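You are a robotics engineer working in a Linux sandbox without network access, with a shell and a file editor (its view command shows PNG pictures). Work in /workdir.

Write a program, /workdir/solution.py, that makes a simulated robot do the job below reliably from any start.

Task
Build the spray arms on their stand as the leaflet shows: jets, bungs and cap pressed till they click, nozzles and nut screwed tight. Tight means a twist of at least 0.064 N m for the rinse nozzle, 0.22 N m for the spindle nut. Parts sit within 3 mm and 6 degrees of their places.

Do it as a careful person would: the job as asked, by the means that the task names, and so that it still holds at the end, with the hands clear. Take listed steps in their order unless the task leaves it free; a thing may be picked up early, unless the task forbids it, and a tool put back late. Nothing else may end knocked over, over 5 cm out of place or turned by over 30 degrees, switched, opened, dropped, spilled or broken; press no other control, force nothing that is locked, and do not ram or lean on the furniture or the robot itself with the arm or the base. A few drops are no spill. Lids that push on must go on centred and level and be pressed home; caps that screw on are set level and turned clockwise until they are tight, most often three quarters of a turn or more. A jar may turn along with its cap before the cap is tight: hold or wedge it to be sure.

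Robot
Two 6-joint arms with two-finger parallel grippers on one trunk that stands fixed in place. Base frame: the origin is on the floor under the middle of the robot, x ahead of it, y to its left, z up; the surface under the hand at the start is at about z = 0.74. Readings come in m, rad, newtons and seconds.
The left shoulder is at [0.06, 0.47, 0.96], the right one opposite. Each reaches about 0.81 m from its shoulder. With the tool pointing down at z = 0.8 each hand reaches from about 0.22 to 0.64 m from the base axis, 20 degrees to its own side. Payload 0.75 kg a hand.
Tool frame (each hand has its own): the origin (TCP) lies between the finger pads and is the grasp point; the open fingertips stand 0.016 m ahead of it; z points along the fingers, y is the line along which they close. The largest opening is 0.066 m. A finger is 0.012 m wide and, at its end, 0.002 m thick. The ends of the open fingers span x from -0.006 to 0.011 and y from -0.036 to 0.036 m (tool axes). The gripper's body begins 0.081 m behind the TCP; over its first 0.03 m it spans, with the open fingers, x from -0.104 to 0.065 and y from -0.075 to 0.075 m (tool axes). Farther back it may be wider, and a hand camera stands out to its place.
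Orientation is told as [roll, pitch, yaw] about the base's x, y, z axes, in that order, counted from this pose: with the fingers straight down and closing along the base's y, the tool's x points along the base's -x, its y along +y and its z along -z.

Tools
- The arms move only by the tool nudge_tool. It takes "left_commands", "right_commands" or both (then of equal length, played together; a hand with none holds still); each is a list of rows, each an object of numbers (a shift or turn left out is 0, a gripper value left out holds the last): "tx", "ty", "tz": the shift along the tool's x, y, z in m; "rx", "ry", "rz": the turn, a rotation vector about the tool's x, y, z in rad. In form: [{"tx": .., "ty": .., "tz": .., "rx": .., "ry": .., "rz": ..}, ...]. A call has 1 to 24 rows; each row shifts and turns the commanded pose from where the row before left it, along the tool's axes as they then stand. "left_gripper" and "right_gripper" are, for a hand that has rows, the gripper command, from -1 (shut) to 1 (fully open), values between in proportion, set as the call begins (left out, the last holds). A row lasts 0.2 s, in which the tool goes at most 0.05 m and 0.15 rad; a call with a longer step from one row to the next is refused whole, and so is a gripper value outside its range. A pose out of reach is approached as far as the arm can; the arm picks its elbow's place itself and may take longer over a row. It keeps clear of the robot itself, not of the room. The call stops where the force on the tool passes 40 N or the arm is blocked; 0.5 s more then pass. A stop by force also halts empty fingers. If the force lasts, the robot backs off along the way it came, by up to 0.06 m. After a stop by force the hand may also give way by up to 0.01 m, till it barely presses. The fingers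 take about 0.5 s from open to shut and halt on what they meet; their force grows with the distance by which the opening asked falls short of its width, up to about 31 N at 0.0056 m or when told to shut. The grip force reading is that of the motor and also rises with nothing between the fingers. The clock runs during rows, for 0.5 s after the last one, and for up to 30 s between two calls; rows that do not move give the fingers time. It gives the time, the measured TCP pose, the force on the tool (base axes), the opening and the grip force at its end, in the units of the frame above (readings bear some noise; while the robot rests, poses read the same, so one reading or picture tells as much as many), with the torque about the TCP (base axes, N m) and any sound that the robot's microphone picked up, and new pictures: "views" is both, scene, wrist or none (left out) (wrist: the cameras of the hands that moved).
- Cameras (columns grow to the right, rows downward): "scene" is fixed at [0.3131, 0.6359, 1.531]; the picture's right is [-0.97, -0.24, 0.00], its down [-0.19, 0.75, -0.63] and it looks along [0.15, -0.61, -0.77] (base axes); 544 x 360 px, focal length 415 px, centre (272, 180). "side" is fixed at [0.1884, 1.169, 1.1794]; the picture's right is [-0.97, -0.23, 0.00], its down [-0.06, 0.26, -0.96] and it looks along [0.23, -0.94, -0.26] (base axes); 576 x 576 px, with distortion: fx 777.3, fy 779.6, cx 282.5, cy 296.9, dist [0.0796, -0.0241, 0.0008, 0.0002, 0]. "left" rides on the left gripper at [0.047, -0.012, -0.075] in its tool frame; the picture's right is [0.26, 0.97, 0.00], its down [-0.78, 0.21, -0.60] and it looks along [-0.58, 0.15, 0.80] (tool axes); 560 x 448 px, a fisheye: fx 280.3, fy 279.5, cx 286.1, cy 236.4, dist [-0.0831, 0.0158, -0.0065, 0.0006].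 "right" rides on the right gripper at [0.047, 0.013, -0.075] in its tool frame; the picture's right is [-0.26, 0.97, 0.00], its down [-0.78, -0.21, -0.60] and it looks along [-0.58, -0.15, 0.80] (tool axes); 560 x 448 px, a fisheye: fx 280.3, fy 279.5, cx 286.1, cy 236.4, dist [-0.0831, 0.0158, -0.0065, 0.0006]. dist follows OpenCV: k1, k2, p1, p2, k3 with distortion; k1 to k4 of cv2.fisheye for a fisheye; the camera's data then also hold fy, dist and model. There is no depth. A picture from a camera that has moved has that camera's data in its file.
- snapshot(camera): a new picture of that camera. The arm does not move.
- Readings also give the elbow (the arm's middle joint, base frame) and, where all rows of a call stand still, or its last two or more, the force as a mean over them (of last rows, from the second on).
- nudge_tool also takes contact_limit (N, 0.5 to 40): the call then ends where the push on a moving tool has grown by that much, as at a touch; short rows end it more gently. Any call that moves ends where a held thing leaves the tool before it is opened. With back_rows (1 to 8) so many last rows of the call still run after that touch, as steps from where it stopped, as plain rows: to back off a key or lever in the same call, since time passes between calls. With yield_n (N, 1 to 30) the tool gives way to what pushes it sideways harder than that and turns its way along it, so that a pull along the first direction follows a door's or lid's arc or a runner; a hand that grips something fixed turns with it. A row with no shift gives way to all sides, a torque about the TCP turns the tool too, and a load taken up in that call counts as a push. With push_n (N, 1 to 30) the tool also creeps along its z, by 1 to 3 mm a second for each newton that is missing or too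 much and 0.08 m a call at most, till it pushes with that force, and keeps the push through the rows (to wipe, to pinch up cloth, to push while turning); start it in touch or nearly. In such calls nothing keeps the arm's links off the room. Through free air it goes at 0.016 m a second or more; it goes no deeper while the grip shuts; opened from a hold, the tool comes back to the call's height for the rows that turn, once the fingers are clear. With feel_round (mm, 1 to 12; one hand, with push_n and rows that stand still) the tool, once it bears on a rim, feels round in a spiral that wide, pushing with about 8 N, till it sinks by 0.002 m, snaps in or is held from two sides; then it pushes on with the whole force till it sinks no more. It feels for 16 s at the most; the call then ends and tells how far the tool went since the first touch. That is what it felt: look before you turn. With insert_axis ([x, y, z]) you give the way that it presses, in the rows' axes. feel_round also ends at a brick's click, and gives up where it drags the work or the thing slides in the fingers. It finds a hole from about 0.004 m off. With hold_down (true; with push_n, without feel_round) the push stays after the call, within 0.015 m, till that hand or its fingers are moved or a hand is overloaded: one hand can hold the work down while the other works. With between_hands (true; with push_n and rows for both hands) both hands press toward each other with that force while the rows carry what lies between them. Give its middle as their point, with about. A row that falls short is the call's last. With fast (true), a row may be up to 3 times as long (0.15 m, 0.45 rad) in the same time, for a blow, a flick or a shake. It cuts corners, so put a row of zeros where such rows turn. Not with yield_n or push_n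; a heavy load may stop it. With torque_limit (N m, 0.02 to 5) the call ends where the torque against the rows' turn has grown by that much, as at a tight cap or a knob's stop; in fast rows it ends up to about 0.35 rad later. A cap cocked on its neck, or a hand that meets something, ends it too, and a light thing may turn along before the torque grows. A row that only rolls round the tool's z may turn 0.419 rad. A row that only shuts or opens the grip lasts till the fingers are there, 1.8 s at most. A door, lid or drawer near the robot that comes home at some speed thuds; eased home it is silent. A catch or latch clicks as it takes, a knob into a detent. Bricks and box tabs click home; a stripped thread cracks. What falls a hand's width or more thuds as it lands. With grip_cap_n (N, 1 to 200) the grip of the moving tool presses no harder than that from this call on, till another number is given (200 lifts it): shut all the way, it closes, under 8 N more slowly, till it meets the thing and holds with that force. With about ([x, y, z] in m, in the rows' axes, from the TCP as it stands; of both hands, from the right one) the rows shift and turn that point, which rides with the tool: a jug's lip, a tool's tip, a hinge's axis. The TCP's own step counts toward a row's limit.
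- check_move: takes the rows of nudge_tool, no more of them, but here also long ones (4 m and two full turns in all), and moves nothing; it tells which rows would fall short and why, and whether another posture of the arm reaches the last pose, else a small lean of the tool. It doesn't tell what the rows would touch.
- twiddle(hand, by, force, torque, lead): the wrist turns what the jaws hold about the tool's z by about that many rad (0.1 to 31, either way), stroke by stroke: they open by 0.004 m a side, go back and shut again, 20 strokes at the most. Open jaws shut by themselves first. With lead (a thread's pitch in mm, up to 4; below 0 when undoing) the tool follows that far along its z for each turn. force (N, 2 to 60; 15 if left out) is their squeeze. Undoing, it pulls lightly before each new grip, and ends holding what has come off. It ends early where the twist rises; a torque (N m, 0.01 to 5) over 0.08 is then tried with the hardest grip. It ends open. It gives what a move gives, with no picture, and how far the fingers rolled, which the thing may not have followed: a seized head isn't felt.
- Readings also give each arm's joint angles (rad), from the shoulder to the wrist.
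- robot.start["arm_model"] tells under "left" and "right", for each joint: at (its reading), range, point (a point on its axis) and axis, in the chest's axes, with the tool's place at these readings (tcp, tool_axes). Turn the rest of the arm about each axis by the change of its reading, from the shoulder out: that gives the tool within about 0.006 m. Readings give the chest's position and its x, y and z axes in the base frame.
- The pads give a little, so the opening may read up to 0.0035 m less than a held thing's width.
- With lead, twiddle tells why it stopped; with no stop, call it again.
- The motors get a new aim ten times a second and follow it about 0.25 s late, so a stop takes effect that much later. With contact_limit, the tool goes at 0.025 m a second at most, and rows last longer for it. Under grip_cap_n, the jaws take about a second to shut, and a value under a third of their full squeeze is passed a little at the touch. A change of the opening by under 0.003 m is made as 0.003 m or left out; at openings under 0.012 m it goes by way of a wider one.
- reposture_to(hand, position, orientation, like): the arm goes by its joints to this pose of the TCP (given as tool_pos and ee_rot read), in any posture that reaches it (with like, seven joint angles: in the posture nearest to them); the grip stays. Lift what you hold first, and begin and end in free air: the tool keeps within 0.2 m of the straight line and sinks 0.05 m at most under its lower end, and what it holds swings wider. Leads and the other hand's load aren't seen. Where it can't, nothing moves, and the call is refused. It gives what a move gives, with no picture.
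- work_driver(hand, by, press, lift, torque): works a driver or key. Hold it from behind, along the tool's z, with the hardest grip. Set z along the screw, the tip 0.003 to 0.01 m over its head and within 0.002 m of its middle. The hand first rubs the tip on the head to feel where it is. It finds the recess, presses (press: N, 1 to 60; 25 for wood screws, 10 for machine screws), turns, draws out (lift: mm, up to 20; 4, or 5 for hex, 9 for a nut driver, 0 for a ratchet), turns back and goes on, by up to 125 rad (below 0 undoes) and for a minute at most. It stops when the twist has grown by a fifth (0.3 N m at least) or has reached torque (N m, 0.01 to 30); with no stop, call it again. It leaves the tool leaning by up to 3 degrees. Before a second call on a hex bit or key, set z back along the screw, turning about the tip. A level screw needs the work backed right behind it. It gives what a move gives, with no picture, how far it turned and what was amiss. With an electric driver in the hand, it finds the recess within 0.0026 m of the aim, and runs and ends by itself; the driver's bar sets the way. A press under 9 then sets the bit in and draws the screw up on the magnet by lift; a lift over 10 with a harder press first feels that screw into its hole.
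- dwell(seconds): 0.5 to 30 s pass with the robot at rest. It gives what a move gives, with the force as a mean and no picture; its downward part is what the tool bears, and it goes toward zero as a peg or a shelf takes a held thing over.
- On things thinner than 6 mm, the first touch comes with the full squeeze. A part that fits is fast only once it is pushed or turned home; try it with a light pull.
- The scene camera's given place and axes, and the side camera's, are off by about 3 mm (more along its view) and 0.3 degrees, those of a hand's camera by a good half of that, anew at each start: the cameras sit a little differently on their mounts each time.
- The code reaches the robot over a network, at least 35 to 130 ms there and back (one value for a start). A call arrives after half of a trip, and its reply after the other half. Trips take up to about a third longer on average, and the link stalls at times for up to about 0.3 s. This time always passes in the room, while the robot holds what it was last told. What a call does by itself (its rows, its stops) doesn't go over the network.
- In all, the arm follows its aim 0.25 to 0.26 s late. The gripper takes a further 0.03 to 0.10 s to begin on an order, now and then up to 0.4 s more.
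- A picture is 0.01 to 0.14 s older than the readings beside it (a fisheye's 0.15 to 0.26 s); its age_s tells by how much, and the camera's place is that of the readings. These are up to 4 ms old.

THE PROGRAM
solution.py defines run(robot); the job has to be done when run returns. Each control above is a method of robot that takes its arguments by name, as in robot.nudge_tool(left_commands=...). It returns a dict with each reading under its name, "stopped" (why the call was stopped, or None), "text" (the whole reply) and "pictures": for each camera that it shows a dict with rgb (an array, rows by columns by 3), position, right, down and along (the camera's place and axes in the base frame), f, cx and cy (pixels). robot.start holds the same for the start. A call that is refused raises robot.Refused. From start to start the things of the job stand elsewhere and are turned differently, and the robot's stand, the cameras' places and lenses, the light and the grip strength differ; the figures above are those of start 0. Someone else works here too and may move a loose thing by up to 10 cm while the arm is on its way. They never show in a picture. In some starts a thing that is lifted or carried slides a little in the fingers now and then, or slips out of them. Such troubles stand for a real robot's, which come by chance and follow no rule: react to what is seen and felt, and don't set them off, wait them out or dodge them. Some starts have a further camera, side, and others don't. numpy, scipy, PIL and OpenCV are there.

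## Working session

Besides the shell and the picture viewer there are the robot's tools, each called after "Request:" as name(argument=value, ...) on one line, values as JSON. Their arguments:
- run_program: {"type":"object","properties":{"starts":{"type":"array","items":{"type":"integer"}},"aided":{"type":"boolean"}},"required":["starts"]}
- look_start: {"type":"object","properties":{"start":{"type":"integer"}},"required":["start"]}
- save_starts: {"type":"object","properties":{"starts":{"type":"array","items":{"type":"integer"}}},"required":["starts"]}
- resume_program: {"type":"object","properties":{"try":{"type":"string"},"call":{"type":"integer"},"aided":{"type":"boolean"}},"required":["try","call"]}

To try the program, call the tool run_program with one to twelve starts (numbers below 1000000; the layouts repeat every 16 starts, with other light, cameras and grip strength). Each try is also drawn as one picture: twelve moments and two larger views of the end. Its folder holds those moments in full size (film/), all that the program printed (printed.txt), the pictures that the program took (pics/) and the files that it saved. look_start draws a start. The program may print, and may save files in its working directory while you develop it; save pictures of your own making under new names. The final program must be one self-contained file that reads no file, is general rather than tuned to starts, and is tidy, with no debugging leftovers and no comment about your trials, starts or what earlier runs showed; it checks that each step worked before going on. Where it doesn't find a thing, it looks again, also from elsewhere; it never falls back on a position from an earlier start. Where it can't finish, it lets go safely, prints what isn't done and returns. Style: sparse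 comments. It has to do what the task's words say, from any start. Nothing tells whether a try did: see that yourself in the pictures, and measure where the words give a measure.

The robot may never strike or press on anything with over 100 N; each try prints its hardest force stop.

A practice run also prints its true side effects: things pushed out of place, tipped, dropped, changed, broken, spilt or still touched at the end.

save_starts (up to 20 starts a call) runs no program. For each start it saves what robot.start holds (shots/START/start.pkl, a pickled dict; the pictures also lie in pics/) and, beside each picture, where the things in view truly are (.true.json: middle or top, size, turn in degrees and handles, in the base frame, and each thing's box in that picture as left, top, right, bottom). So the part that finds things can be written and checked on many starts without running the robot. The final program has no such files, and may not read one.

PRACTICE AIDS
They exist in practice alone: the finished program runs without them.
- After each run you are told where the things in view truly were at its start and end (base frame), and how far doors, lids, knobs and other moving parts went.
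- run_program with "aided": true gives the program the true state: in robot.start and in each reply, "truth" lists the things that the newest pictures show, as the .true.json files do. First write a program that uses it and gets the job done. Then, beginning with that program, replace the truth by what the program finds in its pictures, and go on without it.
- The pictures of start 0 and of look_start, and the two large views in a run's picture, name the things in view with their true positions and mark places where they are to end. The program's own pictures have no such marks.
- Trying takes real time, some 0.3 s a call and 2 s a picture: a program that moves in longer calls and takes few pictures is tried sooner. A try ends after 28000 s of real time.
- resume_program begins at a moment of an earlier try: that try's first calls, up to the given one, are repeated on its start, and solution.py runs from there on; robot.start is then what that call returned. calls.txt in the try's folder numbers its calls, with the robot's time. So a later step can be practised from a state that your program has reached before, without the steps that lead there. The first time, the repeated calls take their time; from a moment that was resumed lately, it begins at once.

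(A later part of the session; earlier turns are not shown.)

```bash
cd /workdir && sed -n 1,290p src/k_job.py
```

```text
class Hands:
    """Moves the arms about the table, and keeps the knowledge of it up to date."""

    def __init__(self, robot):
        self.robot, self.world = robot, World()
        self.arms = [Arm(robot, side) for side in ("left", "right")]
        self.out, self.held, self.origin, self.target, self.searches = None, None, None, np.eye(4), 0

    def nearest(self, point):
        return self.arms[int(point[1] < 0)]

    def travel(self, arm, goal, opening=None, look=True):
        if self.out not in (None, arm):
            self.park()
        self.out, self.target = arm, goal
        balls = hand_balls(max(opening or 0, arm.opening), self.held)
        arm.follow(way_to(self.world, arm, goal, balls), rest=2 * look, opening=opening, look=look)
        return arm.eye() if look else None

    def park(self):
        if self.out:
            self.travel(self.out, frame((0.3, 0.36 * np.sign(self.out.chain.shoulder[1]), 0.97), DOWN), look=False)
        self.out = None

    def view(self, arm, point, offset, *how, **more):
        arm = self.out if self.held else arm
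        goal = outlook(self.world, arm, point, np.array(offset), *how, held=self.held, **more)
        return self.travel(arm, goal, None if self.held else OPEN)

    def retreat(self, arm):
        """Rises till the fingers are free to open."""
        poses = raised(arm.pose, np.arange(0.02, 0.15, 0.01)[:, None])
        free = self.world.clearance(poses, hand_balls(OPEN, self.held)) > 8 * MM
        goal = poses[free.argmax() if free.any() else -1]
        try:
            arm.follow(arm.line(goal, 0.015), learn=False)
        except Trouble:
            if arm.holding or self.held:
                raise
            arm.follow(arm.line(goal, 0.015), learn=False)

    def table_views(self, arm):
        side, twist = np.sign(arm.chain.shoulder[1]), (-1) ** self.searches
        for x, y, turned, tilt in ((0.34, 0.07, 0.7, 0), (0.56, 0.12, 0.3, 0.3), (0.55, 0.26, -0.6, 0.2),
                                   (0.53, 0.44, 0.5, 0.1), (0.35, 0.44, -0.9, 0), (0.36, 0.25, 1.0, -0.1)):
            yield self.view(arm, np.array([x, side * y, TABLE]), EZ * 0.17, turned * side * twist, tilt, high=True)

    def stand_views(self, arm):
        for distance, turned, tilt in ((0.2, 0, 0.2), (0.15, 0.9, 0.3), (0.15, -0.9, 0.3)):
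            yield self.view(arm, self.world.stand.T[:3, 3] + EZ * 0.03, EZ * distance, turned, tilt, high=True)

    def seek_stand(self, eyes, sway=1.0):
        """Looks for the stand in the pictures, and then from above."""
        near = self.world.stand.T[:3, 3] if self.world.stand else np.array([0.5, 0, TABLE])
        more = (self.view(arm, near + shift, EZ * 0.24, turned, 0.2, high=True)
                for shift, turned in ((0, 0), (-0.08 * EX, 0.8), (0.08 * EX, -0.8))
                for arm in sorted(self.arms, key=lambda arm: arm is not self.out))
        for eye in itertools.chain(eyes, more):
            stand = self.world.find_stand(eye, sway)
            if stand:
                self.world.stand = stand
                return
        raise Trouble("the stand is not to be seen")

    def survey(self):
        """Calibrates the arms and their cameras, and finds the stand, the trays and the parts."""
        world, calibration, eyes = self.world, Calibration(self.arms), []
        for arm in self.arms:
            first = arm.eye()
            arm.sync()
            arm.follow(arm.arc(frame((0.33, 0.33 * np.sign(arm.chain.shoulder[1]), 0.97), DOWN)), rest=2,
                       opening=30 * MM, look=True)
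            fit_mount(arm, [first, arm.eye()])
        scene = self.robot.start["pictures"]["scene"]
        world.stand = world.find_stand(Eye(scene, camera_pose(scene)))
        if not world.stand:
            self.seek_stand([], 6.0)
        calibration.add_mark(world.stand, 8 * MM)
        for arm in self.arms:
            seen = []
            for eye in itertools.chain(self.stand_views(arm), self.table_views(arm)):
                share = calibration.sight(eye, world.stand, 0.55)
                stand = 0 < share < 0.4 and world.find_stand(eye, 1.0 if calibration.knows(arm) else 6.0)
                if stand:
                    world.stand = stand
                    calibration.add_mark(stand, 15 * MM)
                    share = calibration.sight(eye, stand, 0.55)
                eyes.append(eye)
                seen += [(eye, world.stand)] * int(share > 0.55)
                calibration.solve(eyes)
            if not calibration.knows(arm):
                raise Trouble(f"the {arm.side} hand's camera doesn't see the stand")
            arm.gain = colour_gain(seen)
        self.park()
        world.find_trays(eyes)
        for mark in world.trays:
            calibration.add_mark(mark, 4 * MM)
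            for eye in eyes:
                calibration.sight(eye, mark, 0.5)
        calibration.solve(eyes)
        world.map_table(eyes)
        world.find_parts(eyes)

    def search(self):
        """Looks the whole table over again, from other sides than the last time."""
        world = self.world
        self.searches += 1
        world.phantoms = world.phantoms if self.searches % 3 else []
        eyes = [eye for arm in sorted(self.arms, key=lambda arm: arm is not self.out)
                for eye in itertools.chain(self.stand_views(arm), self.table_views(arm))]
        self.locate(eyes[9], 6 * MM)
        world.find_trays(eyes)
        world.find_parts(eyes)

    def inspect(self, part):
        point = part.middle
        arm = self.nearest(point)
        distance = 0.17 if part.kind.length else 0.09
        self.world.find_again([self.view(arm, point, EZ * distance, turned) for turned in (-0.7, 0.7)], part)

    def locate(self, eye, shift=2 * MM, without=None):
        """The fit of the stand in the picture; None if it had to be sought elsewhere."""
        covers = [(self.held.kind.shape, inv(eye.arm.mount) @ self.held.T)] if self.held else []
        if without and without.filled:
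            covers.append((without.kind.shape, inv(eye.T) @ self.world.seated(without).T))
        for shift in (shift, shift + 8 * MM):
            fit = self.world.fit_stand(eye, self.world.stand.T, shift, 1.0, covers, without)
            if fit.share > 0.55 and fit.count > 40:
                self.world.stand = Thing(STAND, fit.T)
                return fit
        self.seek_stand([])

    def approach(self, arm, pose, opening=None):
        """Goes to the pose, which is given on the stand, and returns the stand's fit as seen from there."""
        local = inv(self.world.stand.T) @ pose
        for _ in range(3):
            goal = self.world.stand.T @ local
            if arm.chain.slack(arm.joints(goal)) < 0.01:
                break
            eye = self.travel(arm, goal, opening)
            if self.held:
                self.check_held(eye)
            fit = self.locate(eye)
            if fit and norm(gap(self.world.stand.T @ local, goal)[:3]) < 8 * MM:
                return fit
        raise Trouble("the stand is not where it was")

    def check_held(self, eye):
        """Measures how the part lies in the fingers."""
        kind, camera = self.held.kind, inv(eye.arm.mount)
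        part = inv(frame(PAD)) @ self.held.T

        stand = [(STAND.shape, inv(eye.T) @ self.world.stand.T)]

        def fitted(spread):
            sight = Sight(eye, kind.shape, lambda x: camera @ moved(frame(PAD), x) @ part, lambda x: stand)
            fit = Fit([sight], spread).search().refine()
            return (fit.share, moved(frame(PAD), fit.x) @ part) if len(sight.P) > 15 else (0.5, self.held.T)

        share, T = fitted((2 * MM, 0.7 * MM, 2 * MM, 0.015, 0.06, 0.015))
        if share < (0.5 if kind is CAP else 0.7):
            wider = fitted((5 * MM, 0.7 * MM, 5 * MM, 0.04, 0.3, 0.04))
            share, T = wider if wider[0] > max(share + 0.08, 0.55) else (share, T)
        if share < 0.38:
            raise Trouble(f"the {kind.name} is not in the fingers as it should be")
        self.held = Thing(kind, T)

    def pick(self, arm, station, grip):
        """Takes up the part, unless it turns out to lie otherwise than was thought."""
        world, part = self.world, station.thing
        kind, choice = part.kind, station.choice[self.arms.index(arm), grip]
        width, above = span(kind, grip), raised(station.tools[choice], HOVER)
        wide = [min(width + more, OPEN) for more in (3 * PLAY, 2 * PLAY)]
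        wide = [w for w in wide if world.clearance(above[None], hand_balls(w), part)[0] > 4 * MM] + [width + station.play]
        eye = self.travel(arm, above, wide[0])
        if part.bottom < TABLE + 20 * MM:
            world.shade(eye)
        lean = (0.02, 0.02, 0.02) if kind.length else (0.05, 0.05, 0.08 if part.lying else 0.001)
        fit = fit_in([eye], kind, part.T, (2 * MM, 2 * MM, MM) + lean, 1200)
        seen = Thing(kind, fit.T).rested()
        if fit.share < (0.45 if part.trust == 2 else 0.62) or fit.count < 15:
            world.mishaps += [above] * (part.trust == 2)
            part.trust = 0
            return False
        part.T, part.trust, turned = seen.T, 0, skewed(seen, station.askew)
        tool = grasps(turned, station.slide)[0][choice]
        room = [world.clearance(tool[None], hand_balls(width + more), part)[0] for more in (station.play, 3 * PLAY)]
        play = 2 * PLAY if room[1] > min(room[0] - 0.3 * MM, 3 * MM) else station.play
        arm.settle(tool, PAD, (MM, 1.2 * MM), opening=width + play)
        held = Thing(kind, inv(arm.pose) @ turned.T)
        held.T[1, 3] -= held.middle[1]
        arm.grip(width - kind.squeeze)
        if not arm.holding or not -4.5 * MM < arm.opening - width < 3 * MM:
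            raise Trouble(f"the fingers missed the {kind.name}")
        world.loose.remove(part)
        self.held, self.origin, arm.weight = held, seen, kind.weight
        arm.follow(arm.line(raised(arm.pose, 30 * MM), 0.008), rest=2, learn=False, look=True)
        self.check_held(arm.eye())
        return True

    def release(self, arm):
        if arm.holding:
            arm.grip(min(arm.opening + PLAY + 1.5 * MM, OPEN))
        self.held, arm.weight = None, 0.0
        self.retreat(arm)

    def set_down(self, arm, stations):
        """Puts the held part on the station that suits the grip best."""
        k, grip = self.arms.index(arm), grip_of(self.held.T[:3, 2])
        station = min(stations, key=lambda s: s.toll[k, grip], default=None)
        if not station or station.toll[k, grip] == np.inf:
            return False
        tool, kind = station.tools[station.way_in[k, grip]].copy(), self.held.kind
        eye = self.travel(arm, raised(tool, 25 * MM))
        with contextlib.suppress(Trouble):
            self.check_held(eye)
        part = Thing(kind, tool @ self.held.T)
        tool[:2, 3] += (station.thing.middle - part.middle)[:2]
        tool[2, 3] += max(station.thing.bottom - part.bottom, -1.5 * MM)
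        with contextlib.suppress(Trouble):
            arm.settle(tool, PAD, (3 * MM, 1.5 * MM), 2)
        self.world.loose.append(Thing(kind, station.thing.T, 0))
        self.release(arm)
        return True

    def recover(self):
        """Frees the hand after a mishap."""
        arm, world = self.out, self.world
        if not arm:
            return
        arm.sync()
        if self.held and arm.holding:
            with contextlib.suppress(Trouble):
                self.retreat(arm)
            kind = self.held.kind
            stations = [Station(world, self.arms, self.origin)] if kind.length else stopovers(world, self.arms, kind)
            if self.set_down(arm, stations):
                return
            self.travel(arm, raised(self.origin.T @ inv(self.held.T), 2 * MM), look=False)
        if self.held:
            part = Thing(self.held.kind, arm.pose @ self.held.T, 0)
            part.T[2, 3] += world.floor(part.middle) - part.bottom
            world.loose.append(part)
        self.release(arm)


class Job(Hands):
    """Builds the spray arms."""

    first_heading = 0.0

    def haul(self):
        """Draws the stand into good reach."""
        world = self.world
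        for _ in range(4):
            plan = best_haul(world, self.arms, self.first_heading)
            if not plan:
                return
            arm, first, last = plan
            local, shift = inv(world.stand.T) @ first, apply(last, PAD) - apply(first, PAD)
            tool = self.approach(arm, raised(first, 45 * MM), 32 * MM).frames[None] @ local
            arm.settle(tool, PAD, (2 * MM, 2 * MM), 2)
            arm.grip(0)
            if arm.opening > 7 * MM:
                with contextlib.suppress(Trouble):
                    self.pull(arm, shift, turn_of(last[:3, :3] @ first[:3, :3].T))
            moved_to = arm.pose @ inv(tool) @ world.stand.T
            world.stand = Thing(STAND, flat(*moved_to[:2, 3], TABLE, heading(moved_to[:3, 0])))
            arm.grip(30 * MM)
            self.retreat(arm)
            self.locate(self.view(arm, world.stand.T[:3, 3], EZ * 0.16, high=True), 8 * MM)

    def pull(self, arm, shift, turned):
        end, R, force = apply(arm.pose, PAD) + shift, arm.pose[:3, :3], 9.0
        for _ in range(24):
            here = apply(arm.pose, PAD)
            left, way = (end - here) @ unit(shift), unit((end - here) * (1, 1, 0))
            if left < 8 * MM:
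                break
            step = min(0.6 * left, 18 * MM)
            share = np.clip(1 - (left - step) / norm(shift), 0, 1)
            q = arm.line(tool_at(end - way * (left - step), turn(turned * share) @ R, PAD))[-1]
            lead = q + arm.give(q, way * force + EZ * 7, PAD) - arm.q
            lead *= min(1, 0.072 / norm(arm.chain.jacobian(q)[:3] @ lead))
            arm.lead_to(arm.q + arm.lead(q) + lead, (0.3, 0.6, 1))
            force = np.clip(force + 150 * (0.8 * step - (apply(arm.pose, PAD) - here) @ way), 3, 18)
        arm.follow([arm.q] * 2, learn=False)

    def place(self, arm, goal):
        """Puts the held part in its hole or on the spindle."""
```

```bash
cd /workdir && sed -n 290,545p src/k_job.py
```

```text
        """Puts the held part in its hole or on the spindle."""
        world, kind = self.world, goal.kind
        for attempt in range(4):
            yaws = np.arange(2) * np.pi if kind.length else YAWS
            tools = world.entrance(goal) @ frame(R=spin(2, yaws)) @ inv(self.held.T)
            cost = ease(world, arm, tools, kind.width + PLAY, lift=goal.entry + 12 * MM)
            if cost.min() == np.inf:
                self.target = tools[arm.chain.slack(arm.joints(tools)).argmax()]
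                raise Trouble(f"the {kind.name} can't be brought to its place in this grip")
            outward = unit((tools[:, :3, 3] - arm.chain.shoulder) * (1, 1, 0))
            cost += 0.05 * np.abs(arm.joints(tools) - arm.q).max(1) - 0.3 * (tools[:, :3, 1] * outward).sum(1) ** 2
            fit = self.approach(arm, raised(tools[cost.argmin()], goal.entry + 12 * MM))
            arm.sounds = ""
            if self.insert(arm, goal, fit.frames[goal.carrier] @ goal.local, attempt > 1):
                held, self.held = self.held, None
                goal.fill()
                if kind.click:
                    self.press(arm, goal, PAD)
                # a bung topples if it is let go before it has clicked
                if goal.clicked or kind is not BUNG:
                    self.release(arm)
                    goal.hear(arm.sounds)
                    return self.examine(arm, goal)
                self.held, goal.filled = held, False
                self.retreat(arm)
            world.mishaps.append(self.target)
        raise Trouble(f"the {kind.name} would not go on")

    def insert(self, arm, goal, seat, feel):
        """Lowers the part to its seat, pecking round if it meets the rim, and tells whether it got there."""
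        kind, tip, part = goal.kind, self.held.T[:3, 3], arm.pose @ self.held.T
        R = turn_between(part[:3, 2], unit(seat[:3, 2] + goal.lean * seat[:3, 0])) @ part[:3, :3]
        if kind.length:
            R = spin(2, wrap(heading(seat[:3, 0]) - heading(R[:, 0]), np.pi)) @ R

        def tool(height, offset=(0, 0)):
            return frame(apply(seat, (*offset, height)), R) @ inv(self.held.T)

        def now():
            return apply(inv(seat) @ arm.pose, tip)

        def lower(height, passed, feel):
            if now()[2] > height + 3 * MM:
                arm.follow(arm.line(tool(height), 0.008), learn=False)
            if feel and now()[2] > passed:
                arm.feel_down()
            return now()[2] < passed

        def entered():
            aside, height = norm(now()[:2]), now()[2]
            if goal.carrier:
                return "snap" in arm.sounds or height + 1.5 * max(aside - 2 * MM, 0) < kind.loose + 2.2 * MM
            return height < goal.entry - 2.5 * MM

        misses = []
        while not entered() and len(misses) < 4:
            arm.settle(tool(goal.entry + 4 * MM, next_aim(misses)), tip, (0.7 * MM if goal.carrier else MM, 1.5 * MM), 3)
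            arm.sink(tip, now()[2] - goal.entry + (3.5 if goal.carrier else 6.5) * MM)
            misses.append(now()[:2])
            if not entered() or kind is BUNG:
                arm.work_in(tip, 6.5 if kind is BUNG else 4.5)
            if feel and not entered():
                arm.feel_down()
                break
        there = entered()
        if there and not goal.carrier:
            step = SPINDLE_STEP - goal.local[2, 3]
            there = ((step < 3 * MM or lower(max(step - 8 * MM, -2 * MM), step - 2.5 * MM, True))
                     and lower(kind.loose - 2 * MM, kind.loose + 3 * MM, feel) and norm(now()[:2]) < 4 * MM)
        if not there:
            arm.follow(arm.line(tool(goal.entry + 12 * MM), 0.008), learn=False)
        return there

    def press(self, arm, goal, point):
        """Presses harder and harder till it clicks."""
        rest, start = arm.aim, apply(arm.pose, point)
        try:
            for share in (0.65, 0.95, 1.2, 1.45, 1.7):
                if "snap" in arm.sounds or arm.force > 31 or norm(apply(arm.pose, point) - start) > 11 * MM:
                    break
                arm.lead_to(rest + arm.give(arm.q, -EZ * share * goal.kind.click, point), (0.5, 1, 1))
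            arm.lead_to(rest, (0.7, 1))
        finally:
            goal.hear(arm.sounds)

    def press_again(self, goal):
        """Presses on the part's top with the fingers shut."""
        world, kind = self.world, goal.kind
        yaw, tilt = grid(YAWS, TILTS)
        tips = np.c_[3.4 + 5 * np.clip(tilt / 0.15, -1, 1), 0 * tilt, 0 * tilt + 15.7] * MM
        tools = tool_at(apply(world.pose(goal), EZ * (kind.height + 4 * MM)), attitude(yaw, tilt), tips)
        costs = np.array([ease(world, arm, tools, 0) for arm in self.arms])
        k, best = np.unravel_index(costs.argmin(), costs.shape)
        if costs[k, best] == np.inf:
            raise Trouble(f"no hand can press the {kind.name}")
        arm, tip = self.arms[k], tips[best]
        seat = self.approach(arm, raised(tools[best], 25 * MM), 30 * MM).frames[goal.carrier] @ goal.local
        top = apply(seat, EZ * (kind.height + max(goal.proud, kind.loose) + 4 * MM))
        arm.grip(0)
        arm.settle(tool_at(top, tools[best][:3, :3], tip), tip, (0.8 * MM, 1.5 * MM))
        arm.sounds = ""
        arm.sink(tip, 6 * MM + goal.proud)
        self.press(arm, goal, tip)
        self.retreat(arm)
        goal.tries += 1
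        self.examine(arm, goal)

    def screw(self, goal):
        """Turns the part clockwise, stroke by stroke, down its thread and on till it is hard to turn."""
        kind, part = goal.kind, self.world.seated(goal)
        arm, tilt, first, last = best_stroke(self.world, self.arms, part, self.out)
        yaws = np.linspace(first, last, int((first - last) / (0.26 - 0.12 * abs(tilt))) + 2)
        height = (pad_points(part, np.array([tilt]))[0] - part.T[:3, 3])[2]
        opening, spare = kind.width + 1.4 * PLAY, 1.2 * kind.pitch + 0.3 * MM
        above = tool_at(apply(part.T, EZ * (height + 25 * MM)), attitude(first, tilt), PAD)
        seat = self.approach(arm, above, opening).frames[goal.carrier] @ goal.local
        limit, twist = kind.tight + 0.1 + 0.15 * abs(tilt), 0.0
        left, stops, at = max(goal.proud, kind.loose - goal.wound) + spare, 0, 0
        for _ in range(24):
            point = apply(seat, EZ * (height + max(left - spare, 0)))
            tools = tool_at(point, attitude(yaws, tilt), PAD)
            path = list(np.unwrap(arm.joints(tools), axis=0))
            if at:
                arm.follow(path[at - 1::-1], rest=1, fast=True)
            arm.settle(tools[0], PAD, (1.5 * MM, 1.8 * MM), 3)
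            arm.grip(kind.width - kind.squeeze)
            if not -4 * MM < arm.opening - kind.width < 2 * MM:
                raise Trouble(f"the fingers missed the {kind.name}")
            at = 0
            while not at or (at < len(path) - 1 and twist < limit and (left > spare or at < 8)):
                easy = twist < limit and left > spare + 0.3 * kind.pitch
                piece = path[at + 1:][:6 if easy else int(np.clip((0.62 - twist) / 0.15, 1, 3))]
                twist = self.wind(arm, piece, point, limit)
                wound = len(piece) * (yaws[0] - yaws[1]) * kind.pitch / (2 * np.pi)
                at, left, goal.wound = at + len(piece), left - wound, goal.wound + wound
                goal.proud = max(left - spare, 0)
            arm.grip(opening)
            hard = twist > limit + 0.15
            stops += (3 if hard else twist >= limit) if left < spare + kind.pitch else hard
            if left < 0 or stops > 2:
                goal.done, goal.tries = True, goal.tries + 1
                break
        self.retreat(arm)
        self.examine(arm, goal)

    def wind(self, arm, path, point, limit):
        """Turns what is gripped at the point, and tells the twist: the limit at least if the fingers roll off."""
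        try:
            arm.follow(path, rest=1, learn=False, fast=True, push=2.5)
        except Trouble:
            return limit
        return max(arm.twist(), limit * (norm((apply(arm.pose, PAD) - point)[:2]) > 4 * MM))

    def behold(self, arm, goal):
        """The pose, counted from its seat, of the part as seen from the side; None if there is no such part."""
        kind, point, found = goal.kind, self.world.seated(goal).middle, [(0.0, None)]
        facing = wrap(heading(-arm.pose[:3, 0]) - heading(point - arm.chain.shoulder))
        for turned in (facing, facing + 1.3, facing - 1.3):
            eye = self.view(arm, point, np.array([-0.06, 0, 0.04]) * (1.5 if kind.length else 1), turned, 0.1)
            stand = self.locate(eye, without=goal)
            if not stand:
                continue
            for doubt, shift, lean in ((0, 0.4 * MM, 0.02), (0.12, 2 * MM, 0.01 if kind.length else 0.2)):
                seat = inv(eye.T) @ stand.frames[goal.carrier] @ goal.local
                start = frame(EZ * ((goal.proud if goal.filled else kind.loose) + shift))
                sight = Sight(eye, kind.shape, lambda x: seat @ moved(start, x), lambda x: stand.covers)
                fit = Fit([sight], (shift, shift, 2 * MM + shift, lean, lean, 0.015)).search().refine()
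                found.append((fit.share * (fit.count > 25) - doubt, moved(start, fit.x)))
                if found[-1][0] > 0.62:
                    return found[-1][1]
        share, T = max(found, key=lambda fit: fit[0])
        return T if share > 0.5 else None

    def examine(self, arm, goal):
        """Checks that the part is in its place, and how high it sits."""
        world, kind, T = self.world, goal.kind, self.behold(arm, goal)
        expected = goal.filled
        highest = 6.8 * MM if kind.click else kind.loose + 3.5 * MM
        goal.filled = T is not None and norm(T[:2, 3]) < 2.5 * MM and T[2, 3] < highest
        goal.proud = max(T[2, 3], 0) if goal.filled else 0.0
        if kind.click:
            # a bung clicks in a little aslant, till it is pressed on its top
            goal.done = (goal.proud < (2.5 if goal.clicked else min(0.7 * (goal.tries - 1), 1.5)) * MM
                         and goal.tries >= (kind is BUNG))
        elif kind.tight:
            goal.done = goal.done and goal.proud < min(0.5 + 0.5 * goal.tries, 2) * MM
        goal.done = goal.filled and (goal.done or not (kind.click or kind.tight))
        if goal.done:
            goal.proud = 0.0
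        elif not goal.filled and T is not None:
            world.loose.append(Thing(kind, world.pose(goal) @ T, 2))
        elif not goal.filled and expected:
            world.loose.append(Thing(kind, world.pose(goal), 0))

    def advance(self, step):
        """Does the next thing that this step of the leaflet needs."""
        world, kind = self.world, step[0].kind
        if self.held:
            return self.recover()
        for goal in step:
            if goal.filled and not goal.done:
                if kind.tight or kind.click:
                    return self.screw(goal) if kind.tight else self.press_again(goal)
                return self.examine(self.out or self.arms[0], goal)
        parts, vacant = [part for part in world.loose if part.kind is kind], [goal for goal in step if not goal.filled]
        for part in parts:
            if not part.trust:
                return self.inspect(part)
        move = next_move(world, self.arms, parts, vacant) if parts else None
        if not move:
            self.search()
            if not any(part.kind is kind and part.trust for part in world.loose):
                for goal in vacant:
                    self.examine(self.nearest(world.pose(goal)[:3, 3]), goal)
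            return None
        arm, station, grip, where = move
        if not self.pick(arm, station, grip):
            return None
        if isinstance(where, Goal):
            return self.place(arm, where)
        if not self.set_down(arm, [where]):
            raise Trouble(f"the {kind.name} can't be set down in this grip")

    def attempt(self, action, *arguments):
        """Runs the action, and frees the hand if it goes wrong."""
        for k, act in enumerate([lambda: action(*arguments)] + [self.recover] * 3):
            try:
                act()
                return k == 0
            except (Trouble, self.robot.Refused) as trouble:
                print(trouble)
                self.world.mishaps.append(self.target)
        return False

    def build(self):
        if not any(self.attempt(self.survey) for _ in range(2)):
            return
        self.first_heading = heading(self.world.stand.T[:3, 0])
        any(self.attempt(self.haul) for _ in range(3))
        for step in self.world.steps:
            self.searches, self.world.mishaps = 0, []
            for _ in range(16 + 8 * len(step)):
                if self.searches < 5 and not all(goal.done for goal in step):
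                    self.attempt(self.advance, step)
            if not all(goal.done for goal in step):
                return


def run(robot):
    job = Job(robot)
    job.build()
    if job.held:
        job.attempt(job.recover)
    job.attempt(job.park)
    undone = [goal.kind.name for goal in job.world.goals if not goal.done]
    print("Not done: " + ", ".join(undone) if undone else "The spray arms are built.")
```

```bash
cd /workdir && cat src/j_plan.py src/f_models.py
```

```text
PAD = np.array([3.4, 0, 12.2]) * MM
OPEN, PLAY, HOVER = 66 * MM, 8 * MM, 35 * MM
YAWS, TILTS = np.arange(-180, 180, 10) * DEG, np.arange(-60, 61, 5) * DEG
PITCHES = 72
REGRIP = 3.0


def ease(world, arm, T, opening, without=None, lift=HOVER):
    """What speaks against each of the tool poses: its lean, and a lack of room or of reach."""
    q = arm.joints(T)
    slack = np.minimum(arm.chain.slack(q), arm.chain.slack(arm.joints(raised(T, lift))))
    cost, able = np.full(len(T), np.inf), slack > 0.04
    room = world.clearance(T[able], hand_balls(opening), without) / (1.5 * MM)
    tightness = np.where(room > -1, 3 * np.exp(-np.maximum(room, -1) / (1 + world.caution(T[able]))), np.inf)
    cost[able] = (tightness + 0.03 / slack[able] + ramp(q[able, 2], 0.5, 0.29) ** 2
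                  + 2 * np.arccos(np.clip(-T[able, 2, 2], -1, 1)) ** 2 + 0.02 * q[able, 5] ** 2 + 1.5 * world.dislike(T[able]))
    return cost


def way_to(world, arm, goal, balls):
    """Joint positions that lead up, across and down to the pose, no higher than is needed."""
    ways = []
    for level in np.arange(min(arm.pose[2, 3], goal[2, 3]), 1.06, 0.02):
        up, over = (raised(T, max(level - T[2, 3], 0)) for T in (arm.pose, goal))
        rise = arm.line(up, 0.035) if level > arm.pose[2, 3] + MM else []
        across = arm.arc(over, start=(rise or [arm.q])[-1])
        poses = np.array([arm.pose_at(q) for q in np.linspace((rise or [arm.q])[-1], across[-1], 2 * len(across) + 2)])
        room = world.clearance(poses, balls).min() - 0.6 * MM * len(across)
        ways.append((room, rise + across + (arm.line(goal, 0.025, across[-1]) if level > goal[2, 3] + MM else [])))
        if room > 9 * MM:
            break
    return max(ways, key=lambda way: way[0])[1] if ways else arm.arc(goal)


def outlook(world, arm, point, offset, turned=0.0, tilt=0.1, high=False, held=None):
    """A free tool pose in which the point lies about at the offset, turned so far from facing away from the shoulder."""
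    yaw, lean, scale = grid(np.arange(-3, 3.1, 0.1), np.arange(-0.5, 0.9, 0.05), (1, 1.3, 1.7, 2.3))
    R = attitude(heading(point - arm.chain.shoulder) + turned + yaw, lean)
    T = tool_at(point, R, np.outer(scale, offset))
    able = (arm.chain.slack(arm.joints(T)) > 0.12) & (((T[:, 2, 3] > 0.885) & (T[:, 0, 3] < 0.55)) | (not high))
    T = T[able][np.argsort((yaw ** 2 + 4 * (lean - tilt) ** 2 + 3 * (scale - 1) + 2 * world.dislike(T))[able])]
    for first in range(0, len(T), 200):
        some = T[first:first + 200]
        free = some[world.clearance(some, hand_balls(OPEN, held)) > 12 * MM]
        if len(free):
            return free[0]
    raise Trouble("there is no place to look from")


def grip_of(axis):
    """Numbers the ways of holding a part, by its axis in the tool's frame. The last two hold it by its ends."""
    pitch = np.round(np.arctan2(-axis[..., 0], -axis[..., 2]) * PITCHES / (2 * np.pi)).astype(int) % PITCHES
    return np.where(np.abs(axis[..., 1]) > 0.7, PITCHES + (axis[..., 1] > 0), pitch)


def span(kind, grip):
    return kind.height if grip >= PITCHES else kind.width


def pad_points(thing, tilt):
    """Where the pads take hold of the thing, with the fingertips clear of what it rests on."""
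    point = np.tile(apply(thing.T, EZ * thing.kind.hold), (len(tilt), 1))
    support = thing.bottom + thing.kind.stem * (thing.T[2, 2] > 0.6) + (0.6 if thing.kind is RING else 1.8) * MM
    point[:, 2] = np.maximum(point[:, 2], support + (3.5 * np.cos(tilt) + 5 * np.abs(np.sin(tilt))) * MM)
    return point


def grasps(thing, slide=0.0):
    """The tool poses that can hold the thing, so far along its axis from the usual place, and their grips' numbers."""
    if thing.lying:
        yaws = heading(thing.T[:3, 2]) + np.arange(4) * np.pi / 2
    else:
        yaws = heading(thing.T[:3, 0]) + np.arange(2) * np.pi if thing.kind.length else YAWS
    yaw, tilt = grid(yaws, TILTS)
    R = turn_between(thing.level_axis, thing.T[:3, 2]) @ attitude(yaw, tilt)
    grips, point = grip_of(thing.T[:3, 2] @ R), pad_points(thing, tilt) + slide * thing.T[:3, 2]
    point[grips >= PITCHES, :2] = thing.middle[:2]
    return tool_at(point, R, PAD), grips


def skewed(thing, angle):
    pivot = frame(apply(thing.T, EZ * thing.kind.hold))
    return Thing(thing.kind, pivot @ frame(R=spin(2, angle)) @ inv(pivot) @ thing.T)


class Station:
    """A pose in which a part rests, with each arm's best grasp of it there for each grip.

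    Fingers that come down askew turn the part as they shut.
    """

    def __init__(self, world, arms, thing, lift=HOVER, slide=0.0, askew=0.0):
        self.thing, self.slide, self.askew, self.play = thing, slide, askew, PLAY + 6 * MM * abs(askew)
        self.tools, grips = grasps(skewed(thing, askew), slide)
        self.cost, self.choice = np.full((2, PITCHES + 2), np.inf), np.zeros((2, PITCHES + 2), int)
        for k, arm in enumerate(arms):
            cost = np.full(len(grips), np.inf)
            for some in filter(np.any, (grips < PITCHES, grips >= PITCHES)):
                cost[some] = ease(world, arm, self.tools[some], span(thing.kind, grips[some][0]) + self.play, thing, lift)
            # a jet that is taken by its ends is apt to squirt out
            cost += (grips >= PITCHES) * (thing.kind is JET)
            order = np.argsort(-cost)
            self.cost[k, grips[order]], self.choice[k, grips[order]] = cost[order], order
        self.toll, self.way_in = self.cost.copy(), self.choice.copy()
        # a part may be laid down a little aslant
        for shift in (-3, -2, -1, 1, 2, 3) if thing.lying else ():
            near = np.r_[np.roll(np.arange(PITCHES), shift), PITCHES, PITCHES + 1]
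            better = self.cost[:, near] + 0.1 * shift ** 2 < self.toll
            self.toll[better] = self.cost[:, near][better] + 0.1 * shift ** 2
            self.way_in[better] = self.choice[:, near][better]


def legs(starts, ends):
    """The cost of taking a part from each station to each other, and the number of the best arm and grip for that."""
    total = np.array([s.cost.ravel() for s in starts])[:, None] + np.array([s.toll.ravel() for s in ends])
    return total.min(2), total.argmin(2)


def stopovers(world, arms, kind):
    """Stations on free spots, where a round part can be set down to be taken anew."""
    P = sheet(np.arange(0.24, 0.62, 0.008), np.arange(-0.5, 0.5, 0.008), TABLE).reshape(-1, 3)
    P[:, 2], columns = world.floor(P), world.columns()
    apart = beside(columns, P)
    room = np.where(columns[:, 4] > 50 * MM, np.abs(apart), apart).min(1)
    room = np.minimum(room, world.lookup(world.inland, P) - 20 * MM) - kind.width / 2
    worth = 5 * np.minimum(room, 35 * MM) - 10 * (room < 10 * MM) + 0.04 * (P[:, 2] > TABLE)
    stations = []
    for x, y in ((0.38, 0.38), (0.4, 0.24), (0.3, 0.1), (0.3, -0.1), (0.4, -0.24), (0.38, -0.38)):
        k = (worth - np.hypot(P[:, 0] - x, P[:, 1] - y)).argmax()
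        for R, height in postures(kind):
            if R[2, 2] > -0.5 and worth[k] > 0:
                stations.append(Station(world, arms, Thing(kind, frame(P[k] + EZ * height, R) @ inv(kind.middle), 0)))
                stations[-1].toll += 1.5 * (kind.stem > 0 and R[2, 2] > 0.5) + 20 * max(35 * MM - room[k], 0)
    return stations


def easiest(world, arms, station):
    """The station, or one with other grasps if the part lies hemmed in: nearer to one of its ends, or else askew."""
    thing, kind, stations = station.thing, station.thing.kind, [station]
    if thing.lying:
        holds = kind.stem + 2.5 * MM, kind.height - 3.5 * MM
        stations += [Station(world, arms, thing, slide=hold - kind.hold) for hold in holds]
    if thing.lying and min(s.cost.min() for s in stations) > 2.5:
        stations += [Station(world, arms, thing, askew=angle) for angle in (-0.7, -0.35, 0.35, 0.7)]
    return min(stations, key=lambda s: s.cost.min() + 0.2 * bool(s.slide) + 2.5 * abs(s.askew))


def next_move(world, arms, parts, goals):
    """The arm, the part's station, the grip, and the goal or else the stopover to which to take it."""
    kind = goals[0].kind
    starts = [Station(world, arms, part) for part in parts]
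    ends = [Station(world, arms, Thing(kind, world.entrance(goal)), goal.entry + 12 * MM) for goal in goals]
    cost, how = legs(starts, ends)
    via, makeshifts = np.full(cost.shape, -1), starts
    if not kind.length and cost[linear_sum_assignment(np.minimum(cost, 99))].max() > REGRIP + 2:
        stops = stopovers(world, arms, kind)
        if stops:
            makeshifts = [easiest(world, arms, start) for start in starts]
            onward, between, (there, first) = legs(stops, ends)[0], legs(stops, stops)[0], legs(makeshifts, stops)
            for _ in range(2):
                onward = np.minimum(onward, (between[:, :, None] + REGRIP + onward).min(1))
            total = there[:, :, None] + REGRIP + onward
            via = np.where(total.min(1) < cost, total.argmin(1), -1)
            cost, how = np.minimum(cost, total.min(1)), np.where(via < 0, how, np.take_along_axis(first, via, 1))
    pair = min(zip(*linear_sum_assignment(np.minimum(cost, 99))), key=lambda pair: cost[pair])
    if cost[pair] == np.inf:
        return None
    k, grip = divmod(how[pair], PITCHES + 2)
    if via[pair] < 0:
        return arms[k], starts[pair[0]], grip, goals[pair[1]]
    return arms[k], makeshifts[pair[0]], grip, stops[via[pair]]


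def next_aim(misses):
    """The likeliest offset of a hole from where it was seen, given the offsets at which it is not."""
    P = np.stack(grid(*[np.linspace(-3, 3, 25) * MM] * 2), 1)
    cost = (norm(P, axis=1) / (1.8 * MM)) ** 2 + sum(3 * np.exp(-(norm(P - m, axis=1) / (1.5 * MM)) ** 2) for m in misses)
    return P[cost.argmin()]


def best_stroke(world, arms, thing, at_hand):
    """The arm, the tool's tilt, and the first and last heading of the stroke that turns the thing best."""
    options = []
    for arm, tilt in itertools.product(arms, TILTS[np.abs(TILTS) < 0.9]):
        T = tool_at(pad_points(thing, np.array([tilt])), attitude(YAWS, tilt), PAD)
        q, cost = arm.joints(T), ease(world, arm, T, thing.kind.width + 1.4 * PLAY) - 2 * tilt ** 2
        for allowed, penalty in ((1.3, 0), (4, 8)):
            good = (cost < allowed) & (q[:, 4] > 0.4)
            linked = np.tile(good & np.roll(good, -1) & (np.abs(np.roll(q, -1, 0) - q).max(1) < 0.45), 2)
            for run, in ndimage.find_objects(ndimage.label(linked)[0]):
                length, low = (run.stop - run.start) * 10 * DEG, YAWS[run.start % len(YAWS)]
                effort = (1 + 3 / length) * (1 + 2 * tilt ** 2) - 0.2 * (arm is at_hand) + penalty
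                options.append((effort, arm, tilt, low + length, low))
    if not options:
        raise Trouble(f"no hand can turn the {thing.kind.name}")
    return min(options, key=lambda option: option[0])[1:]


def strain(world, arms, S):
    """How far the tools would have to lean to build on the stand, at each of its poses S."""
    total = 0
    for goal in world.goals:
        kind, T = goal.kind, S @ inv(world.stand.T) @ world.pose(goal)
        parts = [part.middle for part in world.loose if part.kind is kind] or [world.stand.middle]
        offs = [(T[..., :3, 3] - arm.chain.shoulder) * (1, 1, 0) for arm in arms]
        leans = np.maximum(norm(offs, axis=-1) - 0.565, 0) / 0.21
        if kind.length:
            leans = leans / np.maximum(np.abs((unit(np.array(offs)) * T[..., :3, 0]).sum(-1)), 0.25)
        lean = leans[int(np.mean(parts, 0)[1] < 0)]
        total = total + np.minimum(lean ** 2 + 20 * np.maximum(lean - 0.62, 0) ** 2, 1.5 + 3 * leans.min(0) ** 2)
        total = total + 3 * (kind.pitch > 0) * leans.min(0) ** 2 + 2 * ramp(T[..., 0, 3], 0.29, 0.19) ** 2
        total = total + 0.15 * ramp(world.lookup(world.inland, T[..., 3]), 0.01, -0.02)
    return total


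def stand_room(world, S):
    """For poses of the stand: the plate's least gap to the things around, and to the loose parts alone."""
    side = np.linspace(-1, 1, 9)[:-1]
    rim = np.vstack([np.c_[side, np.ones(8), 0 * side] @ spin(2, k * np.pi / 2) for k in range(4)]) * STAND.width / 2
    P = np.float32(rim @ S[..., :3, :3].swapaxes(-1, -2) + S[..., None, :3, 3])
    room = np.minimum(world.lookup(world.inland, P) + 20 * MM, world.lookup(world.leeway, P)).min(-1)
    parts = np.ones(S.shape[:-2])
    for thing in world.trays + world.loose:
        if beside(world.stand.columns()[:1], thing.middle)[0] > 0:
            apart = beside(thing.columns()[:1], P).min((-2, -1))
            room = np.minimum(room, apart)
            parts = parts if thing in world.trays else np.minimum(parts, apart)
    return room, parts


def best_haul(world, arms, first_heading):
    """The arm, and the first and last tool pose of the pull on a cradle that helps most; None if none helps."""
    def worth(S):
        room, parts = stand_room(world, S)
        return room, strain(world, arms, S) + 30 * np.maximum(35 * MM - parts, 0)

    start, options = world.stand.T, []
    room, now = worth(start)
    shifts = np.stack(grid(np.arange(-0.18, 0.07, 0.012), np.arange(-0.12, 0.121, 0.012), [0]), 1)
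    for k in range(4):
        handle = along(k * np.pi / 2) * 89.25 * MM + EZ * (55 if k % 2 else 22) * MM
        yaws, poses = np.full(len(shifts), heading(start[:3, 0])), []
        for share in np.arange(1, 7) / 6:
            # the stand trails its handle
            yaws = yaws + np.cross(spin(2, yaws) @ handle, shifts / 6)[:, 2] / 0.0235
            poses.append(tool_at(apply(start, handle) + shifts * share, spin(2, yaws), handle))
        rooms, costs = worth(np.array(poses))
        free = (rooms.min(0) > min(room - 2 * MM, 8 * MM)) & (rooms[-1] > min(room, 8 * MM))
        free &= np.abs(wrap(yaws - first_heading, np.pi)) < 24 * DEG
        cost = np.where(free, costs[-1] + 2 * norm(shifts, axis=1) + 1.5 * np.abs(yaws - heading(start[:3, 0])), np.inf)
        grasp = tool_at(handle, attitude(*grid((k + np.array([-1, 1])) * np.pi / 2, TILTS[5:-5])), PAD)
        for arm in arms:
            first = ease(world, arm, start @ grasp, 30 * MM)
            last = poses[-1][:, None] @ grasp
            q = arm.joints(last)
            able = (arm.chain.slack(q) > 0.08) & (np.abs(q - arm.joints(start @ grasp)).max(-1) < 1.5)
            able &= last[..., 0, 3] > 0.295
            total = np.where(able, cost[:, None] + 0.3 * first, np.inf)
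            i, j = np.unravel_index(total.argmin(), total.shape)
            options.append((total[i, j], arm, start @ grasp[j], last[i, j]))
    best = min(options, key=lambda option: option[0])
    return best[1:] if best[0] < now - 0.25 else None
SPINDLE, SPINDLE_STEP = 121 * MM, 91.3 * MM


def finger_shape():
    s = Shape()
    for a, b, step, weight in (((-0.5, 0, 15.7), (7.2, 0, 15.7), 0.8, 1.5),
                               ((-2.42, 0.19, 13), (-23.4, 6, -45), 2, 1),
                               ((8.59, 3.01, 13.5), (16.89, 21, -28), 2, 1),
                               ((1.74, 1.95, -8), (-26.95, 6.16, -45), 3, 0.3),
                               ((2.99, 2.56, -8), (7.62, 4.54, -30), 3, 0.5)):
        s.line(np.array(a) * MM, np.array(b) * MM, step * MM, weight)
    return s


def stand_shape():
    """The low cradles lie on the x axis, the high ones on the y axis."""
    s = Shape()
    half, top = 110 * MM, 6 * MM
    corners = np.array([(1, 1, 0), (-1, 1, 0), (-1, -1, 0), (1, -1, 0), (1, 1, 0)]) * half
    s.path(corners + EZ * top, step=5 * MM)
    s.path(corners, step=5 * MM, weight=0.4)
    s.box(corners[2], corners[0] + EZ * top)
    s.column((0, 0), (half, half), 0, top)
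    for u, v, wide, outer, inner, seat, ear in ((EX, EY, 21.3, 21.7, 17.4, 30, 39.7), (EY, EX, 15.4, 15.9, 11.2, 68, 77.8)):
        for end in (-1, 1):
            def at(a, b, z):
                return (end * u * (89.25 + 5.85 * a) + v * b + EZ * z) * MM
            s.box(at(-1, -wide, 6), at(1, wide, seat))
            s.column(at(0, 0, 0), at(1, outer, 0) - at(0, 0, 0), 0, ear * MM)
            for k in (-1, 1):
                s.box(at(-1, k * wide, seat), at(1, k * (inner + wide) / 2, (seat + ear) / 2))
                for b, z, weight in ((outer, ear, 1), (inner, seat, 1), (wide, 6, 0.5)):
                    s.line(at(-1, k * b, z), at(1, k * b, z), 3 * MM, weight)
                s.line(at(k, -inner, seat), at(k, inner, seat))
                s.line(at(k, -wide, 6), at(k, wide, 6), weight=0.5)
                for a in (-1, 1):
                    s.path([at(a, k * wide, 6), at(a, k * wide, seat), at(a, k * outer, ear), at(a, k * inner, seat)])
    s.drum(21.6 * MM, top, 21.6 * MM, 18.5 * MM, n=3, weight=0.5)
    s.drum(19.2 * MM, 18.5 * MM, 19.2 * MM, 22.4 * MM, n=0)
    s.drum(5.85 * MM, 22.4 * MM, 5.85 * MM, 91.3 * MM, n=16, weight=0.5)
    s.drum(4.9 * MM, 91.3 * MM, 4.9 * MM, 119.8 * MM, n=8, weight=0.5)
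    for r, z, n, weight in ((21.6, 6, 24, 0.5), (21.6, 18.5, 24, 0.5), (19.2, 22.5, 36, 1), (5.85, 91.3, 12, 0.5),
                            (3.9, 120.7, 12, 1)):
        s.circle(r * MM, z * MM, n=n, weight=weight)
    s.column((0, 0), (0, 0), 21.6 * MM, 23 * MM)
    s.column((0, 0), (0, 0), 8 * MM, SPINDLE)
    return s


def lathe(profile, marks=(), faint=()):
    """A round thing from its outline (radius, height in mm) and further circles that show on it."""
    s = Shape()
    outline = np.array(profile) * MM
    for (r0, z0), (r1, z1) in zip(outline, outline[1:]):
        if z1 > z0:
            s.drum(r0, z0, r1, z1, n=int((z1 - z0) / (1.8 * MM)))
    for k, (r, z) in enumerate(list(profile) + list(marks)):
        s.circle(r * MM, z * MM, n=int(np.clip(3 * r, 10, 32)), weight=0.25 if k in faint else 1.0)
    return s


def bar(length, width, height, holes):
    s = Shape()
    x, y, h = length / 2 * MM, width / 2 * MM, height * MM
    corners = np.array([(x, y, 0), (-x, y, 0), (-x, -y, 0), (x, -y, 0), (x, y, 0)])
    s.box(corners[2], corners[0] + EZ * h)
    s.column((0, 0), (x, y), 0, h)
    s.path(corners + EZ * h, step=5 * MM)
    s.path(corners, step=5 * MM, weight=0.3)
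    s.circle(6.3 * MM, h, n=16)
    for at, r in holes:
        for end in (-1, 1):
            s.circle(r * MM, h, (end * at * MM, 0), n=14)
    return s


def tray(collars, pegs=()):
    s = Shape()
    x, y, r, z = 163 * MM, 99.7 * MM, 13 * MM, 4.5 * MM
    for k, (u, v) in enumerate(((1, 1), (-1, 1), (-1, -1), (1, -1))):
        s.circle(r, z, (u * (x - r), v * (y - r)), 4, arc=(k * np.pi / 2, (k + 1) * np.pi / 2))
    s.box((-x, -y, 0), (x, y, 4 * MM))
    s.column((0, 0), (x, y), 0, 4 * MM)
    for k in (-1, 1):
        s.line((r - x, k * y, z), (x - r, k * y, z), 7 * MM)
        s.line((k * x, r - y, z), (k * x, y - r, z), 7 * MM)
        s.column((0, k * y), (x, 0), 3 * MM, 11 * MM)
        s.column((k * x, 0), (0, y), 3 * MM, 11 * MM)
    for a, b, outer, inner in np.reshape(collars, (-1, 4)) * MM:
        s.drum(outer, 4 * MM, outer, 13 * MM, (a, b), 0)
        s.column((a, b), (0, 0), outer, 13 * MM)
        s.circle(outer, 13 * MM, (a, b), 14, 0.6)
        s.circle(inner, 13 * MM, (a, b), 10, 0.6)
        s.circle(outer, 4 * MM, (a, b), 14, 0.3)
    for at in np.reshape(pegs, (-1, 2)) * MM:
        s.column(at, (0, 0), 13 * MM, 11 * MM)
        s.column(at, (0, 0), 5 * MM, 17 * MM)
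    return s


class Kind:
    """A kind of thing, with sizes in mm and its frame in the middle of its underside.

    It is gripped at the height hold, and sits higher by loose until it is pressed till it clicks (N) or screwed tight (N m).
    """

    def __init__(self, name, colour, shape, width, height, length=0, hold=0, stem=0, bore=0, squeeze=10, loose=0, pitch=0,
                 weight=0, click=0, tight=0):
        self.name, self.colour, self.shape, self.weight, self.click, self.tight = name, colour, shape, weight, click, tight
        self.width, self.height, self.length, self.hold, self.stem, self.bore, self.squeeze, self.loose, self.pitch = (
            v * MM for v in (width, height, length, hold, stem, bore, squeeze, loose, pitch))
        self.middle = frame(EZ * self.height / 2)


def plug(tip, stem, head, crown, marks=()):
    return lathe([(tip, 0), (stem, 2.4), (stem, 8), (head, 8), (head, 19), (crown, 21)], marks, [1])


JET = Kind("jet", "blue", plug(2.8, 4.1, 7.45, 5.5, [(2.4, 21)]), 15, 21, hold=15.5, stem=8, loose=1.4, click=20)
BUNG = Kind("bung", "black", plug(4.5, 5.8, 10.9, 9), 22, 21, hold=15.5, stem=8, loose=3, click=14)
NOZZLE = Kind("nozzle", "brass", plug(2.6, 3.9, 9.45, 7.5, [(1, 21)]), 19, 21, hold=15.5, stem=8, loose=2.8, pitch=1,
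              tight=0.064)
RING = Kind("ring", "white", lathe([(16, 0), (16, 8)], [(6.4, 8), (6.4, 0)]), 32, 8, hold=4, bore=12.8)
SPACER = Kind("spacer", "grey", lathe([(10.6, 0), (10.6, 20)], [(6.8, 20)], [0]), 21.5, 20, hold=10, bore=13.6)
NUT = Kind("nut", "black", lathe([(14, 0), (14, 4), (17.3, 4), (17.3, 15.3), (16.3, 16)], [(5.5, 16)], [0, 1, 3]), 35, 16,
           hold=10, loose=9.5, pitch=1.6, tight=0.22)
CAP = Kind("cap", "red", lathe([(8.8, 0), (8.8, 8.4), (9, 12.4), (7, 14.4), (3, 15.8)], (), [3, 4]), 18, 16, hold=6.5,
           squeeze=3.6, loose=1, click=11)
WIDE = Kind("wide arm", (-1, 0, 1), bar(300, 32.3, 18, [(40, 4.3), (72, 4.3), (104, 4.3), (136, 6.1)]), 32, 18, 300,
            hold=8, weight=4.6)
NARROW = Kind("narrow arm", (-1, 0, 1), bar(264, 20.2, 14, [(58, 4.1), (118, 4.1)]), 20, 14, 264, hold=6.5, weight=2)
STAND = Kind("stand", (-1, 0, 0.8), stand_shape(), 220, 6, 220)
TRAY = Kind("tray", (1, -1.4, 0), tray([]), 200, 4, 326)
TRAYS = (Kind("tray", None, tray([(x, y, 8.6, 4.7) for x in (-75, -25, 25) for y in (-59.5, -14.5)]
                                 + [(80, y, 10.5, 6.6) for y in (-59.5, -14.5)]), 200, 4, 326),
         Kind("tray", None, tray([(x, y, 8.1, 4.5) for x in (-100, -55) for y in (60, 12)], [(0, 64), (0, 10)]), 200, 4, 326))


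class Thing:
    """A thing and its pose. trust is 0 where that is a guess, 1 where it was seen from afar and 2 from close by."""

    def __init__(self, kind, T, trust=1):
        self.kind, self.T, self.trust = kind, T, trust

    @property
    def middle(self):
        return apply(self.T, EZ * self.kind.height / 2)

    @property
    def lying(self):
        return abs(self.T[2, 2]) < 0.6

    @property
    def bottom(self):
        return apply(self.T, self.kind.shape.points)[:, 2].min()

    @property
    def level_axis(self):
        """Its axis as it would be on a level floor."""
        return along(heading(self.T[:3, 2])) if self.lying else EZ * np.sign(self.T[2, 2])

    def rested(self):
        """The same thing, set level if it nearly is."""
        R = turn_between(self.T[:3, 2], self.level_axis)
        if norm(turn_of(R)) > 0.1:
            return self
        return Thing(self.kind, frame(self.middle, R @ self.T[:3, :3]) @ inv(self.kind.middle), self.trust)

    def columns(self):
        """Rows of x, y, heading, half length, half width, rounding and top."""
        kind, (x, y, z) = self.kind, self.middle
        if kind.length:
            rows = np.array(kind.shape.columns)
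            rows[:, :2] = apply(self.T, rows[:, :3])[:, :2]
            rows[:, 2] = heading(self.T[:3, 0])
            rows[:, 6] += self.T[2, 3] + abs(self.T[2, 0]) * kind.length / 2
            return rows
        r, h = kind.width / 2, kind.height / 2
        if self.lying:
            return np.array([(x, y, heading(self.T[:3, 2]), h - 3 * MM, r - 3 * MM, 3 * MM, z + r)])
        return np.array([(x, y, 0, 0, 0, r, z + h)])


def beside(columns, P):
    """The level distance of each point from each column, negative inside."""
    x, y, yaw, a, b, r, _ = columns.T.astype(P.dtype)
    dx, dy = P[..., :1] - x, P[..., 1:2] - y
    u, v = np.abs(dx * np.cos(yaw) + dy * np.sin(yaw)) - a, np.abs(dy * np.cos(yaw) - dx * np.sin(yaw)) - b
    return outside(u, v) - r


def outside(u, v):
    return np.sqrt(np.maximum(u, 0) ** 2 + np.maximum(v, 0) ** 2) + np.minimum(np.maximum(u, v), 0)
```

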